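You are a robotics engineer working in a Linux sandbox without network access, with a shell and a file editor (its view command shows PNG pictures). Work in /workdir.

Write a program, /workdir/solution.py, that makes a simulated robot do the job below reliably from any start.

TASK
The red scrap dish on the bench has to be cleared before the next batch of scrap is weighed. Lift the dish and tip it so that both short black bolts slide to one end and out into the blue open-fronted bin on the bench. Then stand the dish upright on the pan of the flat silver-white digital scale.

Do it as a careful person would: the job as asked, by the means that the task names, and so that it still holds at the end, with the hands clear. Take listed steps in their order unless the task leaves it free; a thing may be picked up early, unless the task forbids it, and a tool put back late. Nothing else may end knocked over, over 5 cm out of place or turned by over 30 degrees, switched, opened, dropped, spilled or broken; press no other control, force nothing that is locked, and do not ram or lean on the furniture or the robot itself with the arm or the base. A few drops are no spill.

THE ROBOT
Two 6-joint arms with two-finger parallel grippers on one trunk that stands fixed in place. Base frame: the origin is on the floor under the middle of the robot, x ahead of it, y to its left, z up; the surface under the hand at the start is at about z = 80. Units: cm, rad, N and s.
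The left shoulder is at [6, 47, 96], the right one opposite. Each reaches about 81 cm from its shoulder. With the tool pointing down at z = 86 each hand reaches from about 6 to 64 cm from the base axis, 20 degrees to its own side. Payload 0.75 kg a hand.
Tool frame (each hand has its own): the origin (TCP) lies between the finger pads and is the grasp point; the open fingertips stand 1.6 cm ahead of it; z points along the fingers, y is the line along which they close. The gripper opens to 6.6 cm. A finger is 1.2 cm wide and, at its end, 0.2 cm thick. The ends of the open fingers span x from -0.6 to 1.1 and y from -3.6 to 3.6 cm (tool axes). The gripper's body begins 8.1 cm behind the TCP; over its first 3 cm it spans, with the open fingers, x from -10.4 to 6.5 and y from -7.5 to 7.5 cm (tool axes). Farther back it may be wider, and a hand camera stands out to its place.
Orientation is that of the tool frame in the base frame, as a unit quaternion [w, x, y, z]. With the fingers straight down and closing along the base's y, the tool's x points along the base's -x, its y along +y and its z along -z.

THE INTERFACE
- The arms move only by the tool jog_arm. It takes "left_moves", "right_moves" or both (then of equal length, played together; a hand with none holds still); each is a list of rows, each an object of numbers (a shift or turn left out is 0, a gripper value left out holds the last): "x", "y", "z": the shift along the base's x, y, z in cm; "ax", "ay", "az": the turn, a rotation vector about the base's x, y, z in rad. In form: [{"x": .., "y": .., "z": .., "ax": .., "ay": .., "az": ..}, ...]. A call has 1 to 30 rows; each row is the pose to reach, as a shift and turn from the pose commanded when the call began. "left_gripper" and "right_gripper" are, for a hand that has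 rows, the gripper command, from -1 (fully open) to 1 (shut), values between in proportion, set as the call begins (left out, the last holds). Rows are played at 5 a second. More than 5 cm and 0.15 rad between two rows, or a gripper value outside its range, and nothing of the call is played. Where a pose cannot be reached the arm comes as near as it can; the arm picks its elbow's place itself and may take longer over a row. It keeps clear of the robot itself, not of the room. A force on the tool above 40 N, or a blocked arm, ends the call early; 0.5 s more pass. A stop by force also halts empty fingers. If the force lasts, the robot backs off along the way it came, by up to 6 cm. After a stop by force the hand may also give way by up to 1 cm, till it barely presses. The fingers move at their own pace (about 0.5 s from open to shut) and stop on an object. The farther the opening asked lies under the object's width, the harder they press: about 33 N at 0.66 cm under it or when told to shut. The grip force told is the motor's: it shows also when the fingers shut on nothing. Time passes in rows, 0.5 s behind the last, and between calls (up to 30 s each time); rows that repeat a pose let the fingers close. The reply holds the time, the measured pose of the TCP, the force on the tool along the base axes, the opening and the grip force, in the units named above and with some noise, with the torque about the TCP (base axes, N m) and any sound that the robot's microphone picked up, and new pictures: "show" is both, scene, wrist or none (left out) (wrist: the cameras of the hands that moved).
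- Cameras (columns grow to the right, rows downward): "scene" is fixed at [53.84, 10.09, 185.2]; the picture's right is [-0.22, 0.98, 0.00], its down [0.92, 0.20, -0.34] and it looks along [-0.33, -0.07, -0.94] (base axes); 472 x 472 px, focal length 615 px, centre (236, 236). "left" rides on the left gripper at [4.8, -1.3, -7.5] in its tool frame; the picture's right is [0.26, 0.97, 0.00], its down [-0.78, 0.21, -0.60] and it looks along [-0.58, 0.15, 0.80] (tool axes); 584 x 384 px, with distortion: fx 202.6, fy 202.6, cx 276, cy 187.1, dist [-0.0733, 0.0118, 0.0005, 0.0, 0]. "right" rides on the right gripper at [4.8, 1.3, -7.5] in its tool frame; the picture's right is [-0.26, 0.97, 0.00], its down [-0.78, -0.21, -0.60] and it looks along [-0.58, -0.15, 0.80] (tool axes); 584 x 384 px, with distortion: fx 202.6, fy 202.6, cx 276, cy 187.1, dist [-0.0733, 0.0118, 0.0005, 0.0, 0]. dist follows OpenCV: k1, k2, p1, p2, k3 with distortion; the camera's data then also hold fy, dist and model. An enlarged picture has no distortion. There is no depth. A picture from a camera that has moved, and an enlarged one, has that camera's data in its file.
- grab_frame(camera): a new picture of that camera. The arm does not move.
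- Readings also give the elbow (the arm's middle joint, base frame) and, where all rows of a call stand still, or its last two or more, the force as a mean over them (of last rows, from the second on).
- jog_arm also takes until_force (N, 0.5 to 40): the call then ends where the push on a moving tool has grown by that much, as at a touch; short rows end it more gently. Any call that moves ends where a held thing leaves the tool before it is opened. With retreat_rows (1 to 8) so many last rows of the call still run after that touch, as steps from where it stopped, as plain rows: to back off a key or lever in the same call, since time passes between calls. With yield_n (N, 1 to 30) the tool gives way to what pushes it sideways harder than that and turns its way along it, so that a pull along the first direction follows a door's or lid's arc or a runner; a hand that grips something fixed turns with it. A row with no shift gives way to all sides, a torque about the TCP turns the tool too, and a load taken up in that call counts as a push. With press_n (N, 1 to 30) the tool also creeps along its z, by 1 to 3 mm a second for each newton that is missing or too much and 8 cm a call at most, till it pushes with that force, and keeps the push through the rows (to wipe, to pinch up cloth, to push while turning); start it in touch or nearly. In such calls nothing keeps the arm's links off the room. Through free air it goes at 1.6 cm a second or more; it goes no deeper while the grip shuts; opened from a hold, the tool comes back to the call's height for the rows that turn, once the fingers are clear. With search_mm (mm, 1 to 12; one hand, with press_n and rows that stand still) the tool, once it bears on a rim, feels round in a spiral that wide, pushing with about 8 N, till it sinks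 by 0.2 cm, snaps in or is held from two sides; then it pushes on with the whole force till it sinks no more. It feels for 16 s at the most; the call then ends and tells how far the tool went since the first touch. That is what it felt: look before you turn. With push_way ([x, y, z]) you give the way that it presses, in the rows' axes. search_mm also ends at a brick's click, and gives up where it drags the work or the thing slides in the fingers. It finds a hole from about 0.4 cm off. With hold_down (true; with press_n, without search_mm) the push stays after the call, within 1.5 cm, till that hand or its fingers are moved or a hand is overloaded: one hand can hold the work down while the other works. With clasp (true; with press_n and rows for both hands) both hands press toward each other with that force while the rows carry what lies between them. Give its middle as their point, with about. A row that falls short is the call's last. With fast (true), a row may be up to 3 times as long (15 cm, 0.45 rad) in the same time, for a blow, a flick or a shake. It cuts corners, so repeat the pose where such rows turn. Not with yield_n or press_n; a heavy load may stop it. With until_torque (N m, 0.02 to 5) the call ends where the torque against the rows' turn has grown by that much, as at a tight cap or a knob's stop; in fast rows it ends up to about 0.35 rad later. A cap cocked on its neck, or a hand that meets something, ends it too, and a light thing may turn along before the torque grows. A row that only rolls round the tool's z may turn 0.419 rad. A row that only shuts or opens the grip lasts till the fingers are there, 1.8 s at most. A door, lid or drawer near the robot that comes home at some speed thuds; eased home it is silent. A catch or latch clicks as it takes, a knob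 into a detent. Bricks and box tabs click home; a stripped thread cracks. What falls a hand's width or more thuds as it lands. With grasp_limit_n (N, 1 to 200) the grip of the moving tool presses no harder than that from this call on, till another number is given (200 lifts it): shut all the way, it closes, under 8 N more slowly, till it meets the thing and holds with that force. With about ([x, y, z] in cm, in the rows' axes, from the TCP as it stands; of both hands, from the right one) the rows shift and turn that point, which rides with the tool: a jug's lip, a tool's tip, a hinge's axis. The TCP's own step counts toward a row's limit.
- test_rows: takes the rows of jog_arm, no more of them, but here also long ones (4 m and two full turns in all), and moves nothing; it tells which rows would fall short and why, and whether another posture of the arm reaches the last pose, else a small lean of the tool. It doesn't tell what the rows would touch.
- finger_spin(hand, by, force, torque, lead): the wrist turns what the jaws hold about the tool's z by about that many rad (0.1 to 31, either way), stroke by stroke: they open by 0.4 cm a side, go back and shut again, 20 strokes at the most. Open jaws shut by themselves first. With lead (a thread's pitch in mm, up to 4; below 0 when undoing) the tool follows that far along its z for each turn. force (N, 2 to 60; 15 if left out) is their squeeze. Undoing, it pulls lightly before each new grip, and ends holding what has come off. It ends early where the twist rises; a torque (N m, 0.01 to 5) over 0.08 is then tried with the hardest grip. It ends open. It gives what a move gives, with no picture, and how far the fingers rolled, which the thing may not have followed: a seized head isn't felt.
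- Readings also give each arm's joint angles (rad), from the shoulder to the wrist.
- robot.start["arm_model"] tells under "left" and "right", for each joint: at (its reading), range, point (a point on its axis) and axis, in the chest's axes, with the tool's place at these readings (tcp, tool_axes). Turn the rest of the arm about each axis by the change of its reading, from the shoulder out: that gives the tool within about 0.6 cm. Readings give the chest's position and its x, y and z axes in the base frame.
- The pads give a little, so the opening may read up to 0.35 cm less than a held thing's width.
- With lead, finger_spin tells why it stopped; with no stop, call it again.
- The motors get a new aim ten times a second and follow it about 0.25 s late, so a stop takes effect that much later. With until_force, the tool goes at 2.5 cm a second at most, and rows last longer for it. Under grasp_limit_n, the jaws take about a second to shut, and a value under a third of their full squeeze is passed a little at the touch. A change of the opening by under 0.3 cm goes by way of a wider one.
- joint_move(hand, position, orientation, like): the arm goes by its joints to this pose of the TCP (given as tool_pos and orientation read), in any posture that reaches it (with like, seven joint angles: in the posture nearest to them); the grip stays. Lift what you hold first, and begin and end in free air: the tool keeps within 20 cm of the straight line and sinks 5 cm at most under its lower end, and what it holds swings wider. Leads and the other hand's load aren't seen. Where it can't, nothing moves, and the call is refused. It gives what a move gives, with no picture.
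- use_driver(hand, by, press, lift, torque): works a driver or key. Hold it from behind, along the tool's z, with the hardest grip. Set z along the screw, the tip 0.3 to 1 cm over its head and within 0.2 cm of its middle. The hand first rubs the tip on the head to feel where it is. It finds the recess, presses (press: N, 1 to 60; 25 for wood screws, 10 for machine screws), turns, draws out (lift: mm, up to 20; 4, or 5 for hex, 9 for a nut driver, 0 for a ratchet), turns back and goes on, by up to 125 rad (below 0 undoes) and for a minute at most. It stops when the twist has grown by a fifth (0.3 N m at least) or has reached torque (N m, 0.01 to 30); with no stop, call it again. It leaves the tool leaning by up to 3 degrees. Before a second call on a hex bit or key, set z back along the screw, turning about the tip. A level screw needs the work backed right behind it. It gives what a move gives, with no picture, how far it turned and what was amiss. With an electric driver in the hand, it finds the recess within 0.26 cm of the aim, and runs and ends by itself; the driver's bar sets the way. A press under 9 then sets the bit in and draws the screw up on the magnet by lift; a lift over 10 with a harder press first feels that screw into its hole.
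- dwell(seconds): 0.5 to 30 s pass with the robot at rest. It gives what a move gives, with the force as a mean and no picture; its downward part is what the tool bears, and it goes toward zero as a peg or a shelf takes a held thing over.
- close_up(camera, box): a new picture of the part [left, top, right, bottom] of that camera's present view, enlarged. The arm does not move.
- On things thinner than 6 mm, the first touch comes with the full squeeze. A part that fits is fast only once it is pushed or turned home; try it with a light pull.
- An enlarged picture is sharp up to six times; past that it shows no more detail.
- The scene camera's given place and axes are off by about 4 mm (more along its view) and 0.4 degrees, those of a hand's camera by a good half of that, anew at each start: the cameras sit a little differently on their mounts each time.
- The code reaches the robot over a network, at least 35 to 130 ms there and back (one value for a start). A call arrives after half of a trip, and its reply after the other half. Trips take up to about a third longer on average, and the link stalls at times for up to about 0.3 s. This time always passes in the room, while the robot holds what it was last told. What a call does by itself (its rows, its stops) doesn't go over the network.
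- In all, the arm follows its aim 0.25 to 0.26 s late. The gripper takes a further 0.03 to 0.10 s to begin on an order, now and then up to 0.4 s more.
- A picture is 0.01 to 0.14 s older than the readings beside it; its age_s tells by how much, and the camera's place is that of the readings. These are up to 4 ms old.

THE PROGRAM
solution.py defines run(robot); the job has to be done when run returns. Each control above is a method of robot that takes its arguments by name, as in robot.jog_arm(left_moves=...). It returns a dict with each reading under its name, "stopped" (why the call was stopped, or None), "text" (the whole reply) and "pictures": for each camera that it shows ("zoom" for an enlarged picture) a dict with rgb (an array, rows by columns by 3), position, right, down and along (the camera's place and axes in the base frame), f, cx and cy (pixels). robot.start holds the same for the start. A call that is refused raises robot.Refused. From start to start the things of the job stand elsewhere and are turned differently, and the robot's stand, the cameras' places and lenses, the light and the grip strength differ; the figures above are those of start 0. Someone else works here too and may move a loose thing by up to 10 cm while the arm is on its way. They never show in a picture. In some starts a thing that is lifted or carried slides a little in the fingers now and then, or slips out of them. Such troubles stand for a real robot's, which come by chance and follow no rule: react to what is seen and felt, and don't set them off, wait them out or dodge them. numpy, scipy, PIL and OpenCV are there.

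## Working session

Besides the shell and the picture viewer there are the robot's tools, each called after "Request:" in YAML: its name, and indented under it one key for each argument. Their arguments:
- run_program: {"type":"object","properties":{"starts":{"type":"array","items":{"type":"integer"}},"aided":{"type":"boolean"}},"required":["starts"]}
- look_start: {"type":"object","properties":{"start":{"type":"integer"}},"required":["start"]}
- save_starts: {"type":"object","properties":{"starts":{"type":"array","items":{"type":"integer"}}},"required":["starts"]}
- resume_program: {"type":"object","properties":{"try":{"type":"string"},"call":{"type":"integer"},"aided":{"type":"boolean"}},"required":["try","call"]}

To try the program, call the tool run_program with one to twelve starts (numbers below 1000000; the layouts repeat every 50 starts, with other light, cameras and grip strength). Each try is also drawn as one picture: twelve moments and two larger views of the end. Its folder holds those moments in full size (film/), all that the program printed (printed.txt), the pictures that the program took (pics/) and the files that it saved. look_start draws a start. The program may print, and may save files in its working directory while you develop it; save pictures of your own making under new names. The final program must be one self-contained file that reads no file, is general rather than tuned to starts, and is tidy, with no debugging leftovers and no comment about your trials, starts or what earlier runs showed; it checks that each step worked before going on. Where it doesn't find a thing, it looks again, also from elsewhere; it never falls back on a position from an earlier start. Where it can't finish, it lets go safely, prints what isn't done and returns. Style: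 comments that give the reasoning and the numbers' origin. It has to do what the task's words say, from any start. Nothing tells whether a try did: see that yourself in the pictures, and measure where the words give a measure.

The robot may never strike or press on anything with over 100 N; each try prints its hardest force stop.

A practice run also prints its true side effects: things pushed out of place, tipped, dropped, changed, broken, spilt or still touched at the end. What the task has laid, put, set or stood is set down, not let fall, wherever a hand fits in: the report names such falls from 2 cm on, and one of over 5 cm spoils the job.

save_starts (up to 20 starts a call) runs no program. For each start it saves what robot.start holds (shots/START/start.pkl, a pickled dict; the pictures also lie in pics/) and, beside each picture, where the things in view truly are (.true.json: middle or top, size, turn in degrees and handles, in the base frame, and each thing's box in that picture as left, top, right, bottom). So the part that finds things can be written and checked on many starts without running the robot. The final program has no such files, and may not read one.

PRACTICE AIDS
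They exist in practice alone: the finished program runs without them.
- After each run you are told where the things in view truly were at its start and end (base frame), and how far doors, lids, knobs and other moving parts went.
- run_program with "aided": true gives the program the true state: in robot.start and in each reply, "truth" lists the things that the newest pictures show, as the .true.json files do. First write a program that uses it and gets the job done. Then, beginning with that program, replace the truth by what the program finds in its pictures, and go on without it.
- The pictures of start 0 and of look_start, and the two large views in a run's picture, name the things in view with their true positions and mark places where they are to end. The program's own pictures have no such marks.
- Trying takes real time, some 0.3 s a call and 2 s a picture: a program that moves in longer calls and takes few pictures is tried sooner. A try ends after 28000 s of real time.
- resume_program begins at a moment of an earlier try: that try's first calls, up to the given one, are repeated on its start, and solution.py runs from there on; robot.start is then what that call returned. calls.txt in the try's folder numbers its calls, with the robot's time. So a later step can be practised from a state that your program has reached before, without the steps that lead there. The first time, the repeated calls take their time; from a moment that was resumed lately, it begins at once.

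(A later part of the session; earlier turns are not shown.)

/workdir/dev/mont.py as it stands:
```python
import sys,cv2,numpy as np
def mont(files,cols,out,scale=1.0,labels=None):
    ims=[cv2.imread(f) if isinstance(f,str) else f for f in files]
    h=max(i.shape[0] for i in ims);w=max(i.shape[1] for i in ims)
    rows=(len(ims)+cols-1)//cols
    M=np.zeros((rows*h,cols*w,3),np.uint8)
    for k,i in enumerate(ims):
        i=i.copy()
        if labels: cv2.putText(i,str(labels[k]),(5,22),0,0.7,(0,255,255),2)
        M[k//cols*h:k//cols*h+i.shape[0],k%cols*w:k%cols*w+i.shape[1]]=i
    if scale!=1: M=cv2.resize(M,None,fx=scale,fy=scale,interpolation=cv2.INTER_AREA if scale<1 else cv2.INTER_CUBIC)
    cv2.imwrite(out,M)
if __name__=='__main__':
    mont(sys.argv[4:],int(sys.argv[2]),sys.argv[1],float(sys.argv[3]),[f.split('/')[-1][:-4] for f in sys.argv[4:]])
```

Request:
run_program:
  starts: [44,45,46,47,48,49]

```text
start 44: the program ran to its end; ended at 149 s after 100 calls; force stops 0; side effects: none; picture: runs/052_start44/film.png
truly, at the start (base frame, cm): scrap dish middle [35.0, 5.0, 81.5], turned -90.0 degrees; reject bin middle [30.5, 28.5, 83.7], turned -88.0 degrees; short reject bolt middle [35.0, 6.5, 81.6], turned -90.0 degrees; short reject bolt middle [35.0, 3.5, 81.6], turned -90.0 degrees; digital scale pan top [37.8, -17.0, 81.8], turned -90.0 degrees; digital scale middle [36.0, -17.0, 80.9], turned -90.0 degrees; digital scale tare button middle [27.4, -22.5, 81.9], slid to -0.0 (shut 0.0, open 0.2); flange bolt middle [54.5, 20.5, 82.6], turned -90.0 degrees; flange bolt middle [54.5, 16.0, 82.6], turned -67.0 degrees; flange bolt middle [54.5, 11.5, 82.6], turned -44.0 degrees; left nest clamp middle [60.5, -6.9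, 88.2], turned to 0.0 degrees (shut 0.0, open 100.0); alignment pin middle [54.5, 0.0, 82.7], turned -70.0 degrees; alignment pin middle [54.5, 3.5, 82.7], turned -90.0 degrees; flange bolt middle [58.0, 20.5, 82.6], turned -21.0 degrees; flange bolt middle [58.0, 16.0, 82.6], turned 2.0 degrees; flange bolt middle [58.0, 11.5, 82.6], turned 25.0 degrees
truly, at the end (base frame, cm): scrap dish middle [38.4, -16.6, 83.3], turned -91.0 degrees; reject bin middle [30.5, 28.6, 83.7], turned -88.0 degrees; short reject bolt middle [31.7, 28.6, 81.7], turned 32.0 degrees; short reject bolt middle [35.1, 28.8, 81.7], turned -178.0 degrees; digital scale pan top [37.8, -17.0, 81.8], turned -90.0 degrees; digital scale tare button middle [27.4, -22.5, 81.9], slid to -0.0 (shut 0.0, open 0.2); digital scale middle [36.0, -17.0, 80.9], turned -90.0 degrees
truly, parts that move: digital scale tare button slides from 0 (shut) to 2 (open) mm: -0 at the start, -0 to -0 on the way, -0 at the end; left nest clamp turns from 0 (shut) to 100 (open) degrees: 0 at the start, 0 to 0 on the way, 0 at the end; test bolt turns from 0 (shut) to 790 (open) degrees: 0 at the start, 0 to 0 on the way, 0 at the end; right bench drawer slides from 0 (shut) to 330 (open) mm: 0 at the start, 0 to 0 on the way, 0 at the end
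Done: both bolts are in the bin and the dish stands on the scale.

start 45: the program ran to its end; ended at 203 s after 143 calls; force stops 0; side effects: none; picture: runs/052_start45/film.png
truly, at the start (base frame, cm): scrap dish middle [35.0, -5.0, 81.5], turned -90.0 degrees; reject bin middle [35.5, 16.5, 83.7], turned -113.0 degrees; short reject bolt middle [35.0, -3.5, 81.6], turned -90.0 degrees; short reject bolt middle [35.0, -6.5, 81.6], turned -90.0 degrees; digital scale pan top [37.8, -27.0, 81.8], turned -90.0 degrees; digital scale tare button middle [27.4, -32.5, 81.9], slid to -0.0 (shut 0.0, open 0.2); digital scale middle [36.0, -27.0, 80.9], turned -90.0 degrees; flange bolt middle [54.5, 10.5, 82.6], turned -90.0 degrees; flange bolt middle [54.5, 6.0, 82.6], turned -67.0 degrees; left nest clamp middle [60.5, -16.9, 88.2], turned to 0.0 degrees (shut 0.0, open 100.0); flange bolt middle [54.5, 1.5, 82.6], turned -44.0 degrees; alignment pin middle [54.5, -10.0, 82.7], turned -70.0 degrees; direction switch middle [61.4, 34.0, 107.5], slid to 0.0 (shut 0.0, open 1.2); flange bolt middle [58.0, 10.5, 82.6], turned -21.0 degrees; flange bolt middle [58.0, 6.0, 82.6], turned 2.0 degrees; alignment pin middle [54.5, -6.5, 82.7], turned -90.0 degrees
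truly, at the end (base frame, cm): scrap dish middle [37.7, -27.2, 83.3], turned 80.0 degrees; reject bin middle [35.5, 16.5, 83.7], turned -113.0 degrees; short reject bolt middle [33.7, 15.8, 81.4], turned 170.0 degrees; short reject bolt middle [33.6, 19.2, 81.4], turned -21.0 degrees; digital scale pan top [37.8, -27.0, 81.8], turned -90.0 degrees; digital scale tare button middle [27.4, -32.5, 81.9], slid to -0.0 (shut 0.0, open 0.2); digital scale middle [36.0, -27.0, 80.9], turned -90.0 degrees
truly, parts that move: digital scale tare button slides from 0 (shut) to 2 (open) mm: -0 at the start, -0 to -0 on the way, -0 at the end; left nest clamp turns from 0 (shut) to 100 (open) degrees: 0 at the start, 0 to 0 on the way, 0 at the end; direction switch slides from 0 (shut) to 12 (open) mm: 0 at the start, 0 to 0 on the way, 0 at the end; test bolt turns from 0 (shut) to 790 (open) degrees: 0 at the start, 0 to 0 on the way, 0 at the end; right bench drawer slides from 0 (shut) to 330 (open) mm: 0 at the start, 0 to 0 on the way, 0 at the end
Done: both bolts are in the bin and the dish stands on the scale.

start 46: the program ran to its end; ended at 126 s after 94 calls; force stops 0; side effects: none; picture: runs/052_start46/film.png
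truly, at the start (base frame, cm): scrap dish middle [35.0, 0.0, 81.5], turned -90.0 degrees; reject bin middle [39.2, 29.4, 83.7], turned 162.0 degrees; short reject bolt middle [35.0, 1.5, 81.6], turned -90.0 degrees; short reject bolt middle [35.0, -1.5, 81.6], turned -90.0 degrees; digital scale pan top [37.8, -22.0, 81.8], turned -90.0 degrees; digital scale middle [36.0, -22.0, 80.9], turned -90.0 degrees; digital scale tare button middle [27.4, -27.5, 81.9], slid to -0.0 (shut 0.0, open 0.2); direction switch middle [61.4, 39.0, 107.5], slid to 0.0 (shut 0.0, open 1.2); flange bolt middle [54.5, 15.5, 82.6], turned -90.0 degrees; flange bolt middle [54.5, 11.0, 82.6], turned -67.0 degrees; battery pack middle [62.0, 42.0, 111.9], turned -90.0 degrees; flange bolt middle [54.5, 6.5, 82.6], turned -44.0 degrees; flange bolt middle [58.0, 15.5, 82.6], turned -21.0 degrees; left nest clamp middle [60.5, -11.9, 88.2], turned to 0.0 degrees (shut 0.0, open 100.0); alignment pin middle [54.5, -5.0, 82.7], turned -70.0 degrees; test bolt middle [60.0, 27.5, 85.6], turned to 0.0 degrees (shut 0.0, open 790.0)
truly, at the end (base frame, cm): scrap dish middle [37.5, -22.1, 83.3], turned -91.0 degrees; reject bin middle [39.2, 29.4, 83.7], turned 162.0 degrees; short reject bolt middle [35.9, 30.7, 81.4], turned -62.0 degrees; short reject bolt middle [39.6, 27.4, 81.4], turned -38.0 degrees; digital scale pan top [37.8, -22.0, 81.8], turned -90.0 degrees; digital scale tare button middle [27.4, -27.5, 81.9], slid to -0.0 (shut 0.0, open 0.2); digital scale middle [36.0, -22.0, 80.9], turned -90.0 degrees
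truly, parts that move: digital scale tare button slides from 0 (shut) to 2 (open) mm: -0 at the start, -0 to -0 on the way, -0 at the end; direction switch slides from 0 (shut) to 12 (open) mm: 0 at the start, 0 to 0 on the way, 0 at the end; left nest clamp turns from 0 (shut) to 100 (open) degrees: 0 at the start, 0 to 0 on the way, 0 at the end; test bolt turns from 0 (shut) to 790 (open) degrees: 0 at the start, 0 to 0 on the way, 0 at the end; scanner trigger slides from 0 (shut) to 4 (open) mm: -0 at the start, -0 to -0 on the way, -0 at the end
Done: both bolts are in the bin and the dish stands on the scale.

start 47: the program ran to its end; ended at 142 s after 103 calls; force stops 0; side effects: none; picture: runs/052_start47/film.png
truly, at the start (base frame, cm): scrap dish middle [35.0, 0.0, 81.5], turned -90.0 degrees; reject bin middle [43.0, 27.6, 83.7], turned 82.0 degrees; short reject bolt middle [35.0, 1.5, 81.6], turned -90.0 degrees; short reject bolt middle [35.0, -1.5, 81.6], turned -90.0 degrees; digital scale pan top [37.8, -22.0, 81.8], turned -90.0 degrees; digital scale tare button middle [27.4, -27.5, 81.9], slid to -0.0 (shut 0.0, open 0.2); digital scale middle [36.0, -22.0, 80.9], turned -90.0 degrees; flange bolt middle [54.5, 11.0, 82.6], turned -67.0 degrees; flange bolt middle [54.5, 15.5, 82.6], turned -90.0 degrees; flange bolt middle [54.5, 6.5, 82.6], turned -44.0 degrees; left nest clamp middle [60.5, -11.9, 88.2], turned to 0.0 degrees (shut 0.0, open 100.0); alignment pin middle [54.5, -5.0, 82.7], turned -70.0 degrees; alignment pin middle [54.5, -1.5, 82.7], turned -90.0 degrees; flange bolt middle [58.0, 11.0, 82.6], turned 2.0 degrees; flange bolt middle [58.0, 15.5, 82.6], turned -21.0 degrees; flange bolt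 middle [58.0, 6.5, 82.6], turned 25.0 degrees
truly, at the end (base frame, cm): scrap dish middle [38.0, -21.6, 83.3], turned -93.0 degrees; reject bin middle [43.0, 27.6, 83.7], turned 82.0 degrees; short reject bolt middle [43.6, 29.5, 81.2], turned 135.0 degrees; short reject bolt middle [44.8, 25.3, 81.4], turned 126.0 degrees; digital scale pan top [37.8, -22.0, 81.8], turned -90.0 degrees; digital scale tare button middle [27.4, -27.5, 81.9], slid to -0.0 (shut 0.0, open 0.2); digital scale middle [36.0, -22.0, 80.9], turned -90.0 degrees
truly, parts that move: digital scale tare button slides from 0 (shut) to 2 (open) mm: -0 at the start, -0 to -0 on the way, -0 at the end; left nest clamp turns from 0 (shut) to 100 (open) degrees: 0 at the start, 0 to 0 on the way, 0 at the end; test bolt turns from 0 (shut) to 790 (open) degrees: 0 at the start, 0 to 0 on the way, 0 at the end; direction switch slides from 0 (shut) to 12 (open) mm: 0 at the start, 0 to 0 on the way, 0 at the end; right bench drawer slides from 0 (shut) to 330 (open) mm: 0 at the start, 0 to 0 on the way, 0 at the end
Done: both bolts are in the bin and the dish stands on the scale.

start 48: the program ran to its end; ended at 127 s after 99 calls; force stops 0; side effects: none; picture: runs/052_start48/film.png
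truly, at the start (base frame, cm): scrap dish middle [35.0, 0.0, 81.5], turned -90.0 degrees; reject bin middle [36.0, 25.1, 83.7], turned 177.0 degrees; short reject bolt middle [35.0, 1.5, 81.6], turned -90.0 degrees; short reject bolt middle [35.0, -1.5, 81.6], turned -90.0 degrees; digital scale pan top [37.8, -22.0, 81.8], turned -90.0 degrees; digital scale middle [36.0, -22.0, 80.9], turned -90.0 degrees; digital scale tare button middle [27.4, -27.5, 81.9], slid to -0.0 (shut 0.0, open 0.2); direction switch middle [61.4, 39.0, 107.5], slid to 0.0 (shut 0.0, open 1.2); flange bolt middle [54.5, 15.5, 82.6], turned -90.0 degrees; flange bolt middle [54.5, 11.0, 82.6], turned -67.0 degrees; battery pack middle [62.0, 42.0, 111.9], turned -90.0 degrees; flange bolt middle [54.5, 6.5, 82.6], turned -44.0 degrees; flange bolt middle [58.0, 15.5, 82.6], turned -21.0 degrees; flange bolt middle [58.0, 11.0, 82.6], turned 2.0 degrees; test bolt middle [60.0, 27.5, 85.6], turned to 0.0 degrees (shut 0.0, open 790.0); alignment pin middle [54.5, -5.0, 82.7], turned -70.0 degrees
truly, at the end (base frame, cm): scrap dish middle [38.0, -21.8, 83.3], turned -92.0 degrees; reject bin middle [36.0, 25.1, 83.7], turned 177.0 degrees; short reject bolt middle [40.2, 29.7, 81.7], turned -111.0 degrees; short reject bolt middle [36.6, 19.3, 81.4], turned 66.0 degrees; digital scale pan top [37.8, -22.0, 81.8], turned -90.0 degrees; digital scale tare button middle [27.4, -27.5, 81.9], slid to -0.0 (shut 0.0, open 0.2); digital scale middle [36.0, -22.0, 80.9], turned -90.0 degrees
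truly, parts that move: digital scale tare button slides from 0 (shut) to 2 (open) mm: -0 at the start, -0 to -0 on the way, -0 at the end; direction switch slides from 0 (shut) to 12 (open) mm: 0 at the start, 0 to 0 on the way, 0 at the end; test bolt turns from 0 (shut) to 790 (open) degrees: 0 at the start, 0 to 0 on the way, 0 at the end; left nest clamp turns from 0 (shut) to 100 (open) degrees: 0 at the start, 0 to 0 on the way, 0 at the end; scanner trigger slides from 0 (shut) to 4 (open) mm: -0 at the start, -0 to -0 on the way, -0 at the end; right bench drawer slides from 0 (shut) to 330 (open) mm: 0 at the start, 0 to 0 on the way, 0 at the end
Done: both bolts are in the bin and the dish stands on the scale.

start 49: the program ran to its end; ended at 172 s after 124 calls; force stops 0; side effects: none; picture: runs/052_start49/film.png
truly, at the start (base frame, cm): scrap dish middle [35.0, 0.0, 81.5], turned -90.0 degrees; reject bin middle [28.9, 24.3, 83.7], turned -11.0 degrees; short reject bolt middle [35.0, 1.5, 81.6], turned -90.0 degrees; short reject bolt middle [35.0, -1.5, 81.6], turned -90.0 degrees; digital scale pan top [37.8, -22.0, 81.8], turned -90.0 degrees; digital scale middle [36.0, -22.0, 80.9], turned -90.0 degrees; digital scale tare button middle [27.4, -27.5, 81.9], slid to -0.0 (shut 0.0, open 0.2); direction switch middle [61.4, 39.0, 107.5], slid to 0.0 (shut 0.0, open 1.2); flange bolt middle [54.5, 15.5, 82.6], turned -90.0 degrees; flange bolt middle [54.5, 11.0, 82.6], turned -67.0 degrees; battery pack middle [62.0, 42.0, 111.9], turned -90.0 degrees; flange bolt middle [54.5, 6.5, 82.6], turned -44.0 degrees; flange bolt middle [58.0, 15.5, 82.6], turned -21.0 degrees; flange bolt middle [58.0, 11.0, 82.6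], turned 2.0 degrees; test bolt middle [60.0, 27.5, 85.6], turned to 0.0 degrees (shut 0.0, open 790.0); alignment pin middle [54.5, -5.0, 82.7], turned -70.0 degrees
truly, at the end (base frame, cm): scrap dish middle [37.8, -22.2, 83.3], turned -93.0 degrees; reject bin middle [28.9, 24.3, 83.7], turned -11.0 degrees; short reject bolt middle [31.2, 25.9, 81.7], turned -101.0 degrees; short reject bolt middle [28.7, 19.1, 81.3], turned -45.0 degrees; digital scale pan top [37.8, -22.0, 81.8], turned -90.0 degrees; digital scale tare button middle [27.4, -27.5, 81.9], slid to -0.0 (shut 0.0, open 0.2); digital scale middle [36.0, -22.0, 80.9], turned -90.0 degrees
truly, parts that move: digital scale tare button slides from 0 (shut) to 2 (open) mm: -0 at the start, -0 to -0 on the way, -0 at the end; direction switch slides from 0 (shut) to 12 (open) mm: 0 at the start, 0 to 0 on the way, 0 at the end; test bolt turns from 0 (shut) to 790 (open) degrees: 0 at the start, 0 to 0 on the way, 0 at the end; left nest clamp turns from 0 (shut) to 100 (open) degrees: 0 at the start, 0 to 0 on the way, 0 at the end; right bench drawer slides from 0 (shut) to 330 (open) mm: 0 at the start, 0 to 0 on the way, 0 at the end
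Setback: the dish is not in the fingers.
Done: both bolts are in the bin and the dish stands on the scale.
```

```bash
cd /workdir && cat dev/chk.py && python3 dev/chk.py <<EOF
44 30.5 28.6 -88 31.7 28.6 35.1 28.8 38.4 -16.6 37.8 -17.0
45 35.5 16.5 -113 33.7 15.8 33.6 19.2 37.7 -27.2 37.8 -27.0
46 39.2 29.4 162 35.9 30.7 39.6 27.4 37.5 -22.1 37.8 -22.0
47 43.0 27.6 82 43.6 29.5 44.8 25.3 38.0 -21.6 37.8 -22.0
48 36.0 25.1 177 40.2 29.7 36.6 19.3 38.0 -21.8 37.8 -22.0
49 28.9 24.3 -11 31.2 25.9 28.7 19.1 37.8 -22.2 37.8 -22.0
EOF
cat runs/052_start49/printed.txt; ls runs/052_start49
```

```text
import numpy as np,sys
# start: bin x y yaw, bolt1, bolt2, dish xyz, pan xy
for l in sys.stdin:
    v=list(map(float,l.split())); s,bx,by,yw=v[:4]; a=np.radians(yw); R=np.array([[np.cos(a),np.sin(a)],[-np.sin(a),np.cos(a)]])
    b=[R@(np.array(v[i:i+2])-(bx,by)) for i in (4,6)]
    print(int(s),[np.round(x,1).tolist() for x in b],'inside' if all(abs(x[0])<5.3 and abs(x[1])<7.9 for x in b) else 'OUTSIDE','dish off pan middle %.1f'%np.hypot(v[8]-v[10],v[9]-v[11]))
44 [[0.0, 1.2], [-0.0, 4.6]] inside dish off pan middle 0.7
45 [[1.3, -1.4], [-1.7, -2.8]] inside dish off pan middle 0.2
46 [[3.5, -0.2], [-1.0, 1.8]] inside dish off pan middle 0.3
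47 [[2.0, -0.3], [-2.0, -2.1]] inside dish off pan middle 0.4
48 [[-4.0, -4.8], [-0.9, 5.8]] inside dish off pan middle 0.3
49 [[2.0, 2.0], [0.8, -5.1]] inside dish off pan middle 0.2
Setback: the dish is not in the fingers.
Done: both bolts are in the bin and the dish stands on the scale.
calls.txt
film
film.png
pics
printed.txt
solution.py
```

View /workdir/runs/052_start48/film.png

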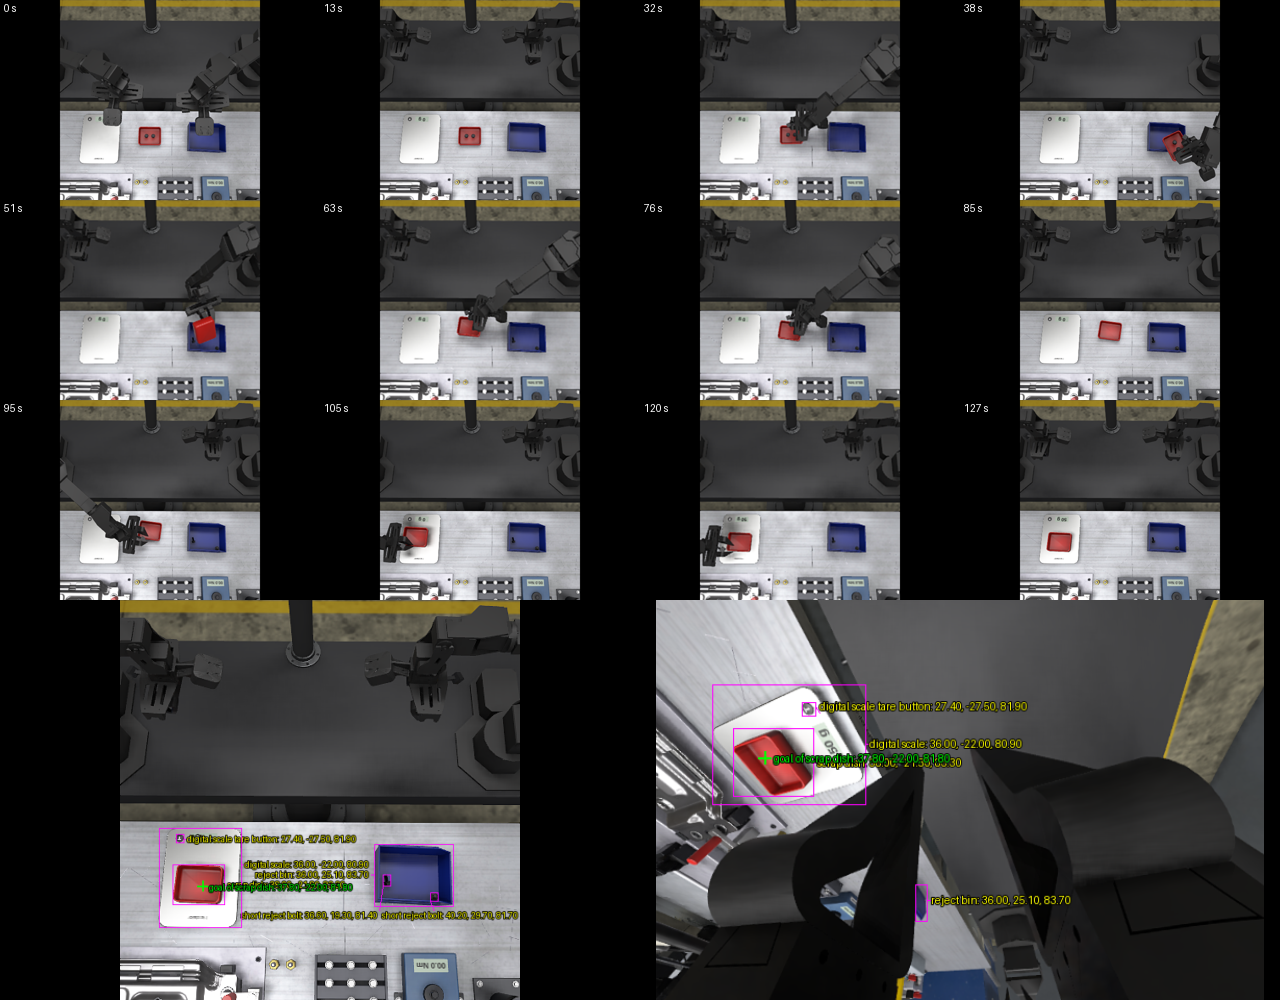

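View /workdir/runs/052_start49/film.png

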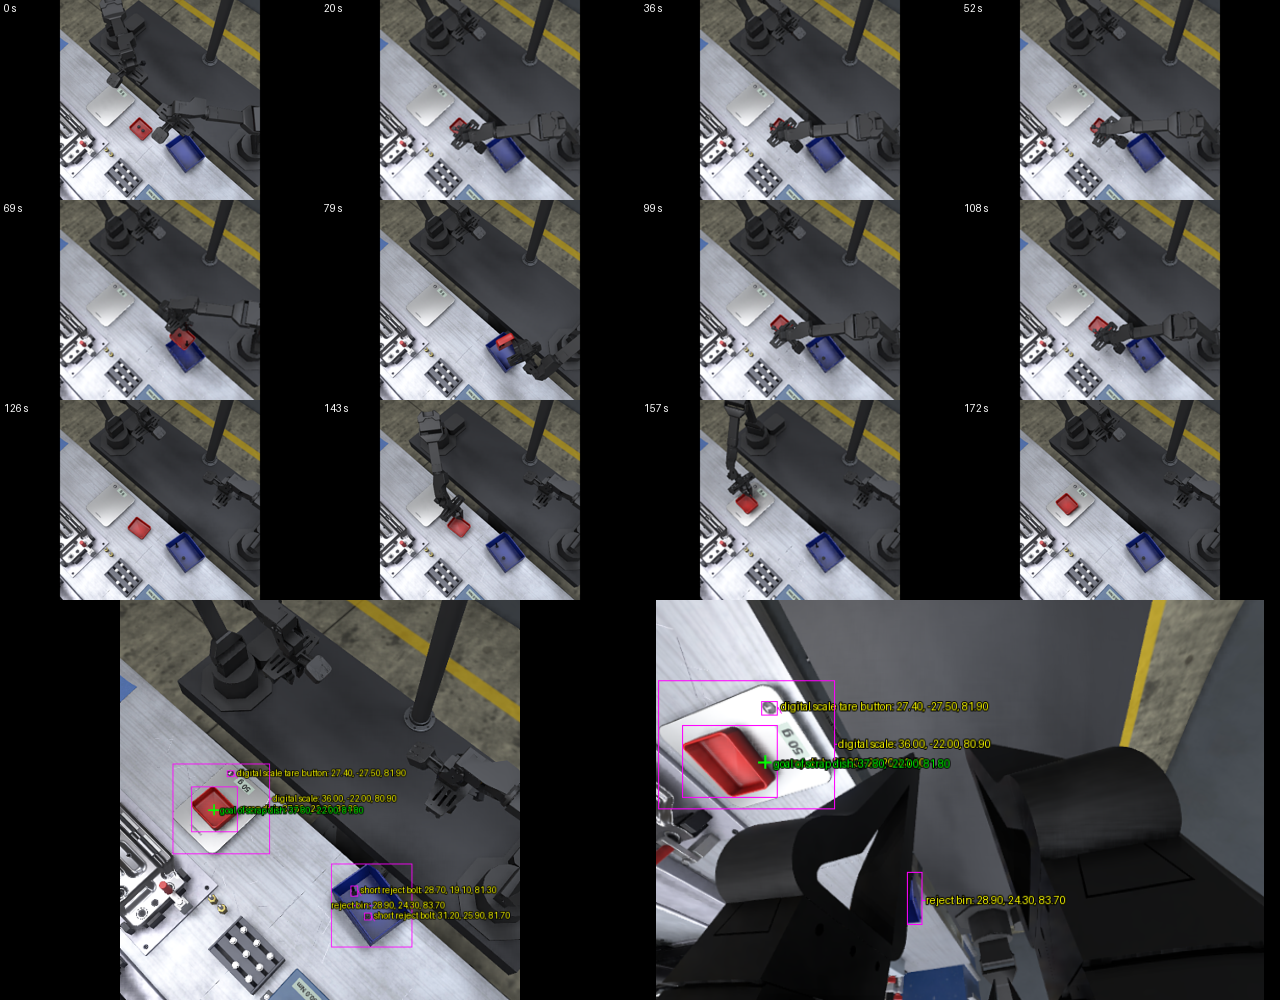

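```bash
cd /workdir && sed -n 1,45p runs/052_start49/calls.txt | cut -c1-170; ls runs/052_start49/pics | head -40
```

```text
1 3.4 s jog_arm
2 7.0 s jog_arm
3 7.2 s grab_frame
4 7.5 s close_up
5 11.5 s grab_frame
6 20.4 s jog_arm
7 20.6 s grab_frame
8 22.0 s jog_arm
9 22.1 s grab_frame
10 23.2 s jog_arm
11 23.3 s grab_frame
12 24.3 s jog_arm
13 24.5 s grab_frame
14 24.8 s grab_frame
15 26.9 s jog_arm
16 27.8 s jog_arm
17 28.0 s grab_frame
18 30.1 s jog_arm
19 31.7 s jog_arm
20 31.8 s grab_frame
21 33.7 s jog_arm
22 35.5 s jog_arm
23 41.4 s jog_arm
24 41.6 s grab_frame
25 42.0 s close_up
26 42.8 s grab_frame
27 51.8 s jog_arm
28 51.9 s grab_frame
29 53.4 s jog_arm
30 53.5 s grab_frame
31 54.5 s jog_arm
32 54.6 s grab_frame
33 55.0 s grab_frame
34 57.1 s jog_arm
35 58.0 s jog_arm
36 58.1 s grab_frame
37 60.1 s jog_arm
38 61.8 s jog_arm
39 61.9 s grab_frame
40 62.2 s grab_frame
41 69.4 s jog_arm
42 70.4 s jog_arm
43 70.6 s grab_frame
44 70.9 s grab_frame
45 71.2 s close_up
000_left.json
000_left.png
000_right.json
000_right.png
000_scene.json
000_scene.png
004_scene.json
004_scene.png
005_zoom.json
005_zoom.png
006_scene.json
006_scene.png
009_left.json
009_left.png
011_left.json
011_left.png
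013_left.json
013_left.png
015_left.json
015_left.png
016_scene.json
016_scene.png
019_left.json
019_left.png
023_left.json
023_left.png
029_scene.json
029_scene.png
030_zoom.json
030_zoom.png
031_scene.json
031_scene.png
034_left.json
034_left.png
036_left.json
036_left.png
038_left.json
038_left.png
039_scene.json
039_scene.png
```

View /workdir/runs/052_start45/film.png

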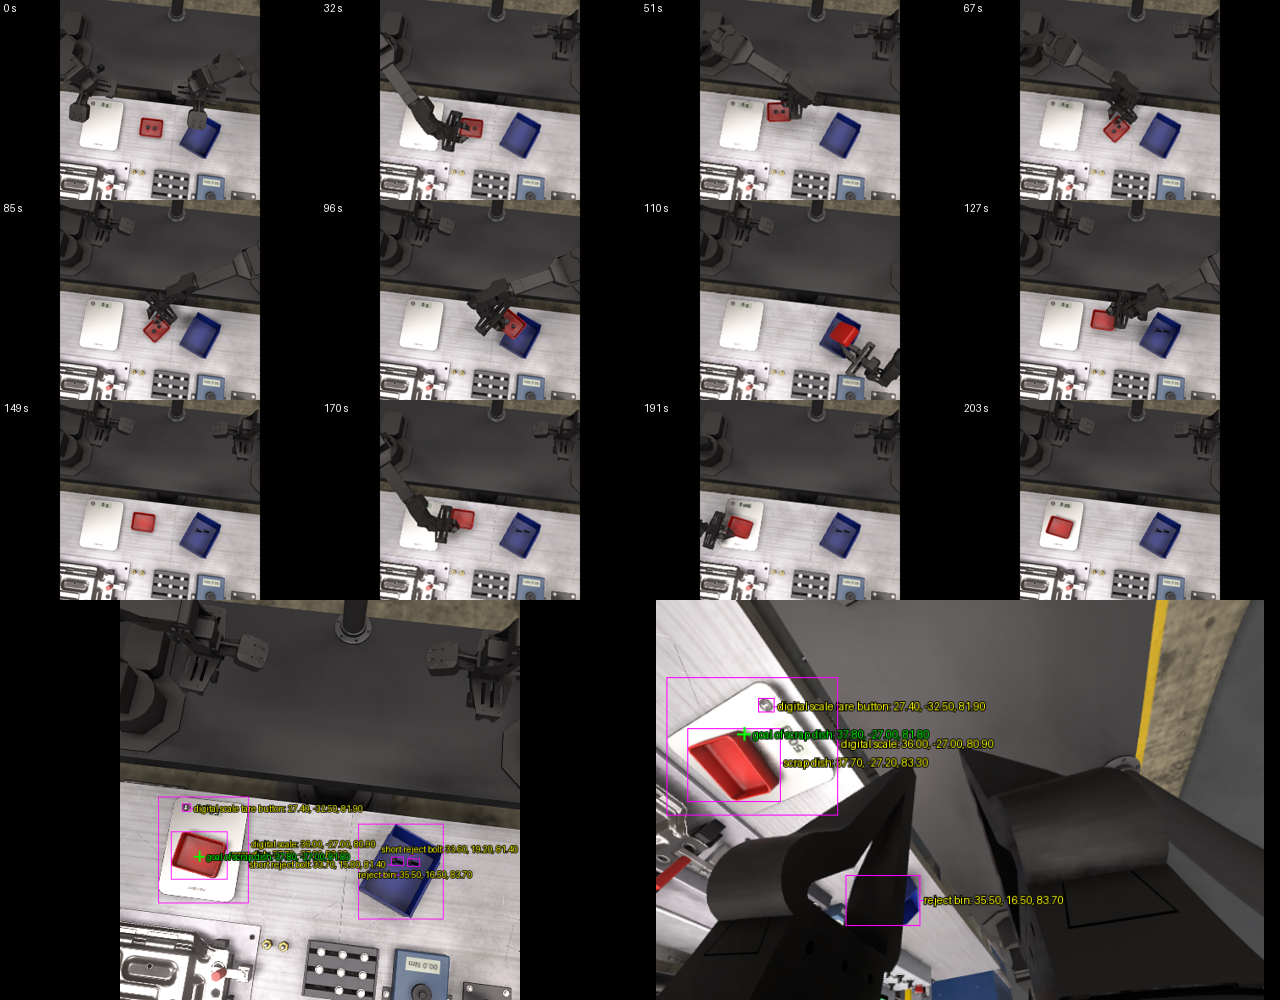

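Request:
run_program:
  starts: [1403,2411,3418,4426,5434,6439]

```text
start 1403: the program ran to its end; ended at 146 s after 113 calls; force stops 0; side effects: none; picture: runs/053_start1403/film.png
truly, at the start (base frame, cm): scrap dish middle [35.0, 0.0, 81.5], turned -90.0 degrees; reject bin middle [38.8, 20.0, 83.7], turned 61.0 degrees; short reject bolt middle [35.0, 1.5, 81.6], turned -90.0 degrees; short reject bolt middle [35.0, -1.5, 81.6], turned -90.0 degrees; digital scale pan top [37.8, -22.0, 81.8], turned -90.0 degrees; digital scale tare button middle [27.4, -27.5, 81.9], slid to -0.0 (shut 0.0, open 0.2); digital scale middle [36.0, -22.0, 80.9], turned -90.0 degrees; flange bolt middle [54.5, 11.0, 82.6], turned -67.0 degrees; flange bolt middle [54.5, 15.5, 82.6], turned -90.0 degrees; flange bolt middle [54.5, 6.5, 82.6], turned -44.0 degrees; left nest clamp middle [60.5, -11.9, 88.2], turned to 0.0 degrees (shut 0.0, open 100.0); alignment pin middle [54.5, -5.0, 82.7], turned -70.0 degrees; flange bolt middle [58.0, 11.0, 82.6], turned 2.0 degrees; flange bolt middle [58.0, 15.5, 82.6], turned -21.0 degrees; flange bolt middle [58.0, 6.5, 82.6], turned 25.0 degrees; alignment pin middle [54.5, -1.5, 82.7], turned -90.0 degrees
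truly, at the end (base frame, cm): scrap dish middle [37.6, -21.8, 83.3], turned -91.0 degrees; reject bin middle [38.8, 20.0, 83.7], turned 61.0 degrees; short reject bolt middle [40.6, 22.1, 81.7], turned 123.0 degrees; short reject bolt middle [34.8, 22.4, 81.4], turned -45.0 degrees; digital scale pan top [37.8, -22.0, 81.8], turned -90.0 degrees; digital scale tare button middle [27.4, -27.5, 81.9], slid to -0.0 (shut 0.0, open 0.2); digital scale middle [36.0, -22.0, 80.9], turned -90.0 degrees
truly, parts that move: digital scale tare button slides from 0 (shut) to 2 (open) mm: -0 at the start, -0 to -0 on the way, -0 at the end; left nest clamp turns from 0 (shut) to 100 (open) degrees: 0 at the start, 0 to 0 on the way, 0 at the end; test bolt turns from 0 (shut) to 790 (open) degrees: 0 at the start, 0 to 0 on the way, 0 at the end; right bench drawer slides from 0 (shut) to 330 (open) mm: 0 at the start, 0 to 0 on the way, 0 at the end
Done: both bolts are in the bin and the dish stands on the scale.

start 2411: the program ran to its end; ended at 129 s after 98 calls; force stops 0; side effects: none; picture: runs/053_start2411/film.png
truly, at the start (base frame, cm): scrap dish middle [35.0, 5.0, 81.5], turned -90.0 degrees; reject bin middle [41.1, 27.5, 83.7], turned 93.0 degrees; short reject bolt middle [35.0, 6.5, 81.6], turned -90.0 degrees; short reject bolt middle [35.0, 3.5, 81.6], turned -90.0 degrees; digital scale pan top [37.8, -17.0, 81.8], turned -90.0 degrees; digital scale middle [36.0, -17.0, 80.9], turned -90.0 degrees; digital scale tare button middle [27.4, -22.5, 81.9], slid to -0.0 (shut 0.0, open 0.2); flange bolt middle [54.5, 16.0, 82.6], turned -67.0 degrees; flange bolt middle [54.5, 20.5, 82.6], turned -90.0 degrees;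 flange bolt middle [54.5, 11.5, 82.6], turned -44.0 degrees; flange bolt middle [58.0, 16.0, 82.6], turned 2.0 degrees; left nest clamp middle [60.5, -6.9, 88.2], turned to 0.0 degrees (shut 0.0, open 100.0); flange bolt middle [58.0, 20.5, 82.6], turned -21.0 degrees; flange bolt middle [58.0, 11.5, 82.6], turned 25.0 degrees; alignment pin middle [54.5, 0.0, 82.7], turned -70.0 degrees; alignment pin middle [54.5, 3.5, 82.7], turned -90.0 degrees
truly, at the end (base frame, cm): scrap dish middle [37.7, -17.0, 83.3], turned 92.0 degrees; reject bin middle [41.1, 27.8, 83.7], turned 95.0 degrees; short reject bolt middle [42.9, 29.4, 81.7], turned 125.0 degrees; short reject bolt middle [34.1, 27.4, 81.7], turned -14.0 degrees; digital scale pan top [37.8, -17.0, 81.8], turned -90.0 degrees; digital scale tare button middle [27.4, -22.5, 81.9], slid to -0.0 (shut 0.0, open 0.2); digital scale middle [36.0, -17.0, 80.9], turned -90.0 degrees
truly, parts that move: digital scale tare button slides from 0 (shut) to 2 (open) mm: -0 at the start, -0 to -0 on the way, -0 at the end; left nest clamp turns from 0 (shut) to 100 (open) degrees: 0 at the start, 0 to 0 on the way, 0 at the end; test bolt turns from 0 (shut) to 790 (open) degrees: 0 at the start, 0 to 0 on the way, 0 at the end
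Done: both bolts are in the bin and the dish stands on the scale.

start 3418: the program ran to its end; ended at 192 s after 145 calls; force stops 0; side effects: none; picture: runs/053_start3418/film.png
truly, at the start (base frame, cm): scrap dish middle [40.0, 5.0, 81.5], turned -90.0 degrees; reject bin middle [46.1, 24.1, 83.7], turned 166.0 degrees; short reject bolt middle [40.0, 6.5, 81.6], turned -90.0 degrees; short reject bolt middle [40.0, 3.5, 81.6], turned -90.0 degrees; digital scale pan top [42.8, -17.0, 81.8], turned -90.0 degrees; digital scale tare button middle [32.4, -22.5, 81.9], slid to -0.0 (shut 0.0, open 0.2); digital scale middle [41.0, -17.0, 80.9], turned -90.0 degrees; flange bolt middle [59.5, 16.0, 82.6], turned -67.0 degrees; flange bolt middle [59.5, 20.5, 82.6], turned -90.0 degrees; flange bolt middle [59.5, 11.5, 82.6], turned -44.0 degrees; flange bolt middle [63.0, 16.0, 82.6], turned 2.0 degrees; flange bolt middle [63.0, 20.5, 82.6], turned -21.0 degrees; alignment pin middle [59.5, 0.0, 82.7], turned -70.0 degrees; flange bolt middle [63.0, 11.5, 82.6], turned 25.0 degrees; left nest clamp middle [65.5, -6.9, 88.2], turned to 0.0 degrees (shut 0.0, open 100.0); alignment pin middle [59.5, 3.5, 82.7], turned -90.0 degrees
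truly, at the end (base frame, cm): scrap dish middle [42.9, -16.8, 83.3], turned -87.0 degrees; reject bin middle [46.2, 24.1, 83.7], turned 166.0 degrees; short reject bolt middle [47.0, 17.1, 81.4], turned 38.0 degrees; short reject bolt middle [44.4, 19.4, 81.4], turned 157.0 degrees; digital scale pan top [42.8, -17.0, 81.8], turned -90.0 degrees; digital scale tare button middle [32.4, -22.5, 81.9], slid to -0.0 (shut 0.0, open 0.2); digital scale middle [41.0, -17.0, 80.9], turned -90.0 degrees
truly, parts that move: digital scale tare button slides from 0 (shut) to 2 (open) mm: -0 at the start, -0 to -0 on the way, -0 at the end; left nest clamp turns from 0 (shut) to 100 (open) degrees: 0 at the start, 0 to 0 on the way, 0 at the end; scanner trigger slides from 0 (shut) to 4 (open) mm: -0 at the start, -0 to -0 on the way, -0 at the end; test bolt turns from 0 (shut) to 790 (open) degrees: 0 at the start, 0 to 0 on the way, 0 at the end; right bench drawer slides from 0 (shut) to 330 (open) mm: 0 at the start, 0 to 0 on the way, 0 at the end
Setback: the dish is not where it was.
Done: both bolts are in the bin and the dish stands on the scale.

start 4426: the program ran to its end; ended at 340 s after 251 calls; force stops 0; side effects: none; picture: runs/053_start4426/film.png
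truly, at the start (base frame, cm): scrap dish middle [35.0, 0.0, 81.5], turned -90.0 degrees; reject bin middle [39.6, 29.3, 83.7], turned -96.0 degrees; short reject bolt middle [35.0, 1.5, 81.6], turned -90.0 degrees; short reject bolt middle [35.0, -1.5, 81.6], turned -90.0 degrees; digital scale pan top [37.8, -22.0, 81.8], turned -90.0 degrees; digital scale tare button middle [27.4, -27.5, 81.9], slid to -0.0 (shut 0.0, open 0.2); digital scale middle [36.0, -22.0, 80.9], turned -90.0 degrees; flange bolt middle [54.5, 15.5, 82.6], turned -90.0 degrees; flange bolt middle [54.5, 11.0, 82.6], turned -67.0 degrees; flange bolt middle [54.5, 6.5, 82.6], turned -44.0 degrees; left nest clamp middle [60.5, -11.9, 88.2], turned to 0.0 degrees (shut 0.0, open 100.0); alignment pin middle [54.5, -5.0, 82.7], turned -70.0 degrees; alignment pin middle [54.5, -1.5, 82.7], turned -90.0 degrees; flange bolt middle [58.0, 15.5, 82.6], turned -21.0 degrees; flange bolt middle [58.0, 11.0, 82.6], turned 2.0 degrees; direction switch middle [61.4, 39.0, 107.5], slid to 0.0 (shut 0.0, open 1.2)
truly, at the end (base frame, cm): scrap dish middle [38.3, -22.3, 83.3], turned -93.0 degrees; reject bin middle [39.6, 29.3, 83.7], turned -96.0 degrees; short reject bolt middle [46.2, 25.6, 81.2], turned 125.0 degrees; short reject bolt middle [46.6, 32.3, 81.7], turned -38.0 degrees; digital scale pan top [37.8, -22.0, 81.8], turned -90.0 degrees; digital scale tare button middle [27.4, -27.5, 81.9], slid to -0.0 (shut 0.0, open 0.2); digital scale middle [36.0, -22.0, 80.9], turned -90.0 degrees
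truly, parts that move: digital scale tare button slides from 0 (shut) to 2 (open) mm: -0 at the start, -0 to -0 on the way, -0 at the end; left nest clamp turns from 0 (shut) to 100 (open) degrees: 0 at the start, 0 to 0 on the way, 0 at the end; direction switch slides from 0 (shut) to 12 (open) mm: 0 at the start, 0 to 0 on the way, 0 at the end; test bolt turns from 0 (shut) to 790 (open) degrees: 0 at the start, 0 to 0 on the way, 0 at the end; right bench drawer slides from 0 (shut) to 330 (open) mm: 0 at the start, 0 to 0 on the way, 0 at the end
Setback: the dish has slid too far to be tipped.
Done: both bolts are in the bin and the dish stands on the scale.

start 5434: the program ran to its end; ended at 146 s after 113 calls; force stops 0; side effects: none; picture: runs/053_start5434/film.png
truly, at the start (base frame, cm): scrap dish middle [35.0, 5.0, 81.5], turned -90.0 degrees; reject bin middle [34.6, 19.0, 83.7], turned -89.0 degrees; short reject bolt middle [35.0, 6.5, 81.6], turned -90.0 degrees; short reject bolt middle [35.0, 3.5, 81.6], turned -90.0 degrees; digital scale pan top [37.8, -17.0, 81.8], turned -90.0 degrees; digital scale tare button middle [27.4, -22.5, 81.9], slid to -0.0 (shut 0.0, open 0.2); digital scale middle [36.0, -17.0, 80.9], turned -90.0 degrees; left nest clamp middle [60.5, -6.9, 88.2], turned to 0.0 degrees (shut 0.0, open 100.0); flange bolt middle [54.5, 16.0, 82.6], turned -67.0 degrees; flange bolt middle [54.5, 11.5, 82.6], turned -44.0 degrees; alignment pin middle [54.5, 0.0, 82.7], turned -70.0 degrees; flange bolt middle [54.5, 20.5, 82.6], turned -90.0 degrees; alignment pin middle [54.5, 3.5, 82.7], turned -90.0 degrees
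truly, at the end (base frame, cm): scrap dish middle [38.0, -17.1, 83.3], turned -97.0 degrees; reject bin middle [34.6, 19.0, 83.7], turned -89.0 degrees; short reject bolt middle [39.9, 23.2, 81.3], turned -2.0 degrees; short reject bolt middle [32.0, 15.8, 81.2], turned -125.0 degrees; digital scale pan top [37.8, -17.0, 81.8], turned -90.0 degrees; digital scale tare button middle [27.4, -22.5, 81.9], slid to -0.0 (shut 0.0, open 0.2); digital scale middle [36.0, -17.0, 80.9], turned -90.0 degrees
truly, parts that move: digital scale tare button slides from 0 (shut) to 2 (open) mm: -0 at the start, -0 to -0 on the way, -0 at the end; left nest clamp turns from 0 (shut) to 100 (open) degrees: 0 at the start, 0 to 0 on the way, 0 at the end; test bolt turns from 0 (shut) to 790 (open) degrees: 0 at the start, 0 to 0 on the way, 0 at the end
Setback: the dish has been moved.
Done: both bolts are in the bin and the dish stands on the scale.

start 6439: the program ran to its end; ended at 170 s after 142 calls; force stops 0; side effects: none; picture: runs/053_start6439/film.png
truly, at the start (base frame, cm): scrap dish middle [35.0, -5.0, 81.5], turned -90.0 degrees; reject bin middle [38.6, 11.9, 83.7], turned -145.0 degrees; short reject bolt middle [35.0, -3.5, 81.6], turned -90.0 degrees; short reject bolt middle [35.0, -6.5, 81.6], turned -90.0 degrees; digital scale pan top [37.8, -27.0, 81.8], turned -90.0 degrees; digital scale middle [36.0, -27.0, 80.9], turned -90.0 degrees; digital scale tare button middle [27.4, -32.5, 81.9], slid to -0.0 (shut 0.0, open 0.2); flange bolt middle [54.5, 6.0, 82.6], turned -67.0 degrees; flange bolt middle [54.5, 10.5, 82.6], turned -90.0 degrees; flange bolt middle [54.5, 1.5, 82.6], turned -44.0 degrees; left nest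 clamp middle [60.5, -16.9, 88.2], turned to 0.0 degrees (shut 0.0, open 100.0); flange bolt middle [58.0, 6.0, 82.6], turned 2.0 degrees; flange bolt middle [58.0, 10.5, 82.6], turned -21.0 degrees; alignment pin middle [54.5, -10.0, 82.7], turned -70.0 degrees; flange bolt middle [58.0, 1.5, 82.6], turned 25.0 degrees; alignment pin middle [54.5, -6.5, 82.7], turned -90.0 degrees
truly, at the end (base frame, cm): scrap dish middle [37.4, -27.1, 83.3], turned -59.0 degrees; reject bin middle [38.6, 11.8, 83.7], turned -145.0 degrees; short reject bolt middle [35.8, 9.4, 81.3], turned 4.0 degrees; short reject bolt middle [43.2, 6.9, 81.2], turned 124.0 degrees; digital scale pan top [37.8, -27.0, 81.8], turned -90.0 degrees; digital scale tare button middle [27.4, -32.5, 81.9], slid to -0.0 (shut 0.0, open 0.2); digital scale middle [36.0, -27.0, 80.9], turned -90.0 degrees
truly, parts that move: digital scale tare button slides from 0 (shut) to 2 (open) mm: -0 at the start, -0 to -0 on the way, -0 at the end; left nest clamp turns from 0 (shut) to 100 (open) degrees: 0 at the start, 0 to 0 on the way, 0 at the end; test bolt turns from 0 (shut) to 790 (open) degrees: 0 at the start, 0 to 0 on the way, 0 at the end; right bench drawer slides from 0 (shut) to 330 (open) mm: 0 at the start, 0 to 0 on the way, 0 at the end
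Done: both bolts are in the bin and the dish stands on the scale.
```

```bash
cd /workdir && python3 dev/chk.py <<EOF
1403 38.8 20.0 61 40.6 22.1 34.8 22.4 37.6 -21.8 37.8 -22.0
2411 41.1 27.8 95 42.9 29.4 34.1 27.4 37.7 -17.0 37.8 -17.0
3418 46.2 24.1 166 47.0 17.1 44.4 19.4 42.9 -16.8 42.8 -17.0
4426 39.6 29.3 -96 46.2 25.6 46.6 32.3 38.3 -22.3 37.8 -22.0
5434 34.6 19.0 -89 39.9 23.2 32.0 15.8 38.0 -17.1 37.8 -17.0
6439 38.6 11.8 -145 35.8 9.4 43.2 6.9 37.4 -27.1 37.8 -27.0
EOF
cd /workdir && python3 dev/mont.py dev/m.png 3 0.7 runs/052_start49/pics/015_left.png runs/052_start49/pics/019_left.png runs/052_start49/pics/023_left.png runs/052_start49/pics/005_zoom.png runs/052_start49/pics/030_zoom.png runs/052_start49/pics/029_scene.png
```

```text
1403 [[2.7, -0.6], [0.2, 4.7]] inside dish off pan middle 0.3
2411 [[1.4, -1.9], [0.2, 7.0]] inside dish off pan middle 0.1
3418 [[-2.5, 6.6], [0.6, 5.0]] inside dish off pan middle 0.2
4426 [[3.0, 7.0], [-3.7, 6.6]] inside dish off pan middle 0.6
5434 [[-4.1, 5.4], [3.2, -2.7]] inside dish off pan middle 0.2
6439 [[3.7, 0.4], [-1.0, 6.7]] inside dish off pan middle 0.4
```

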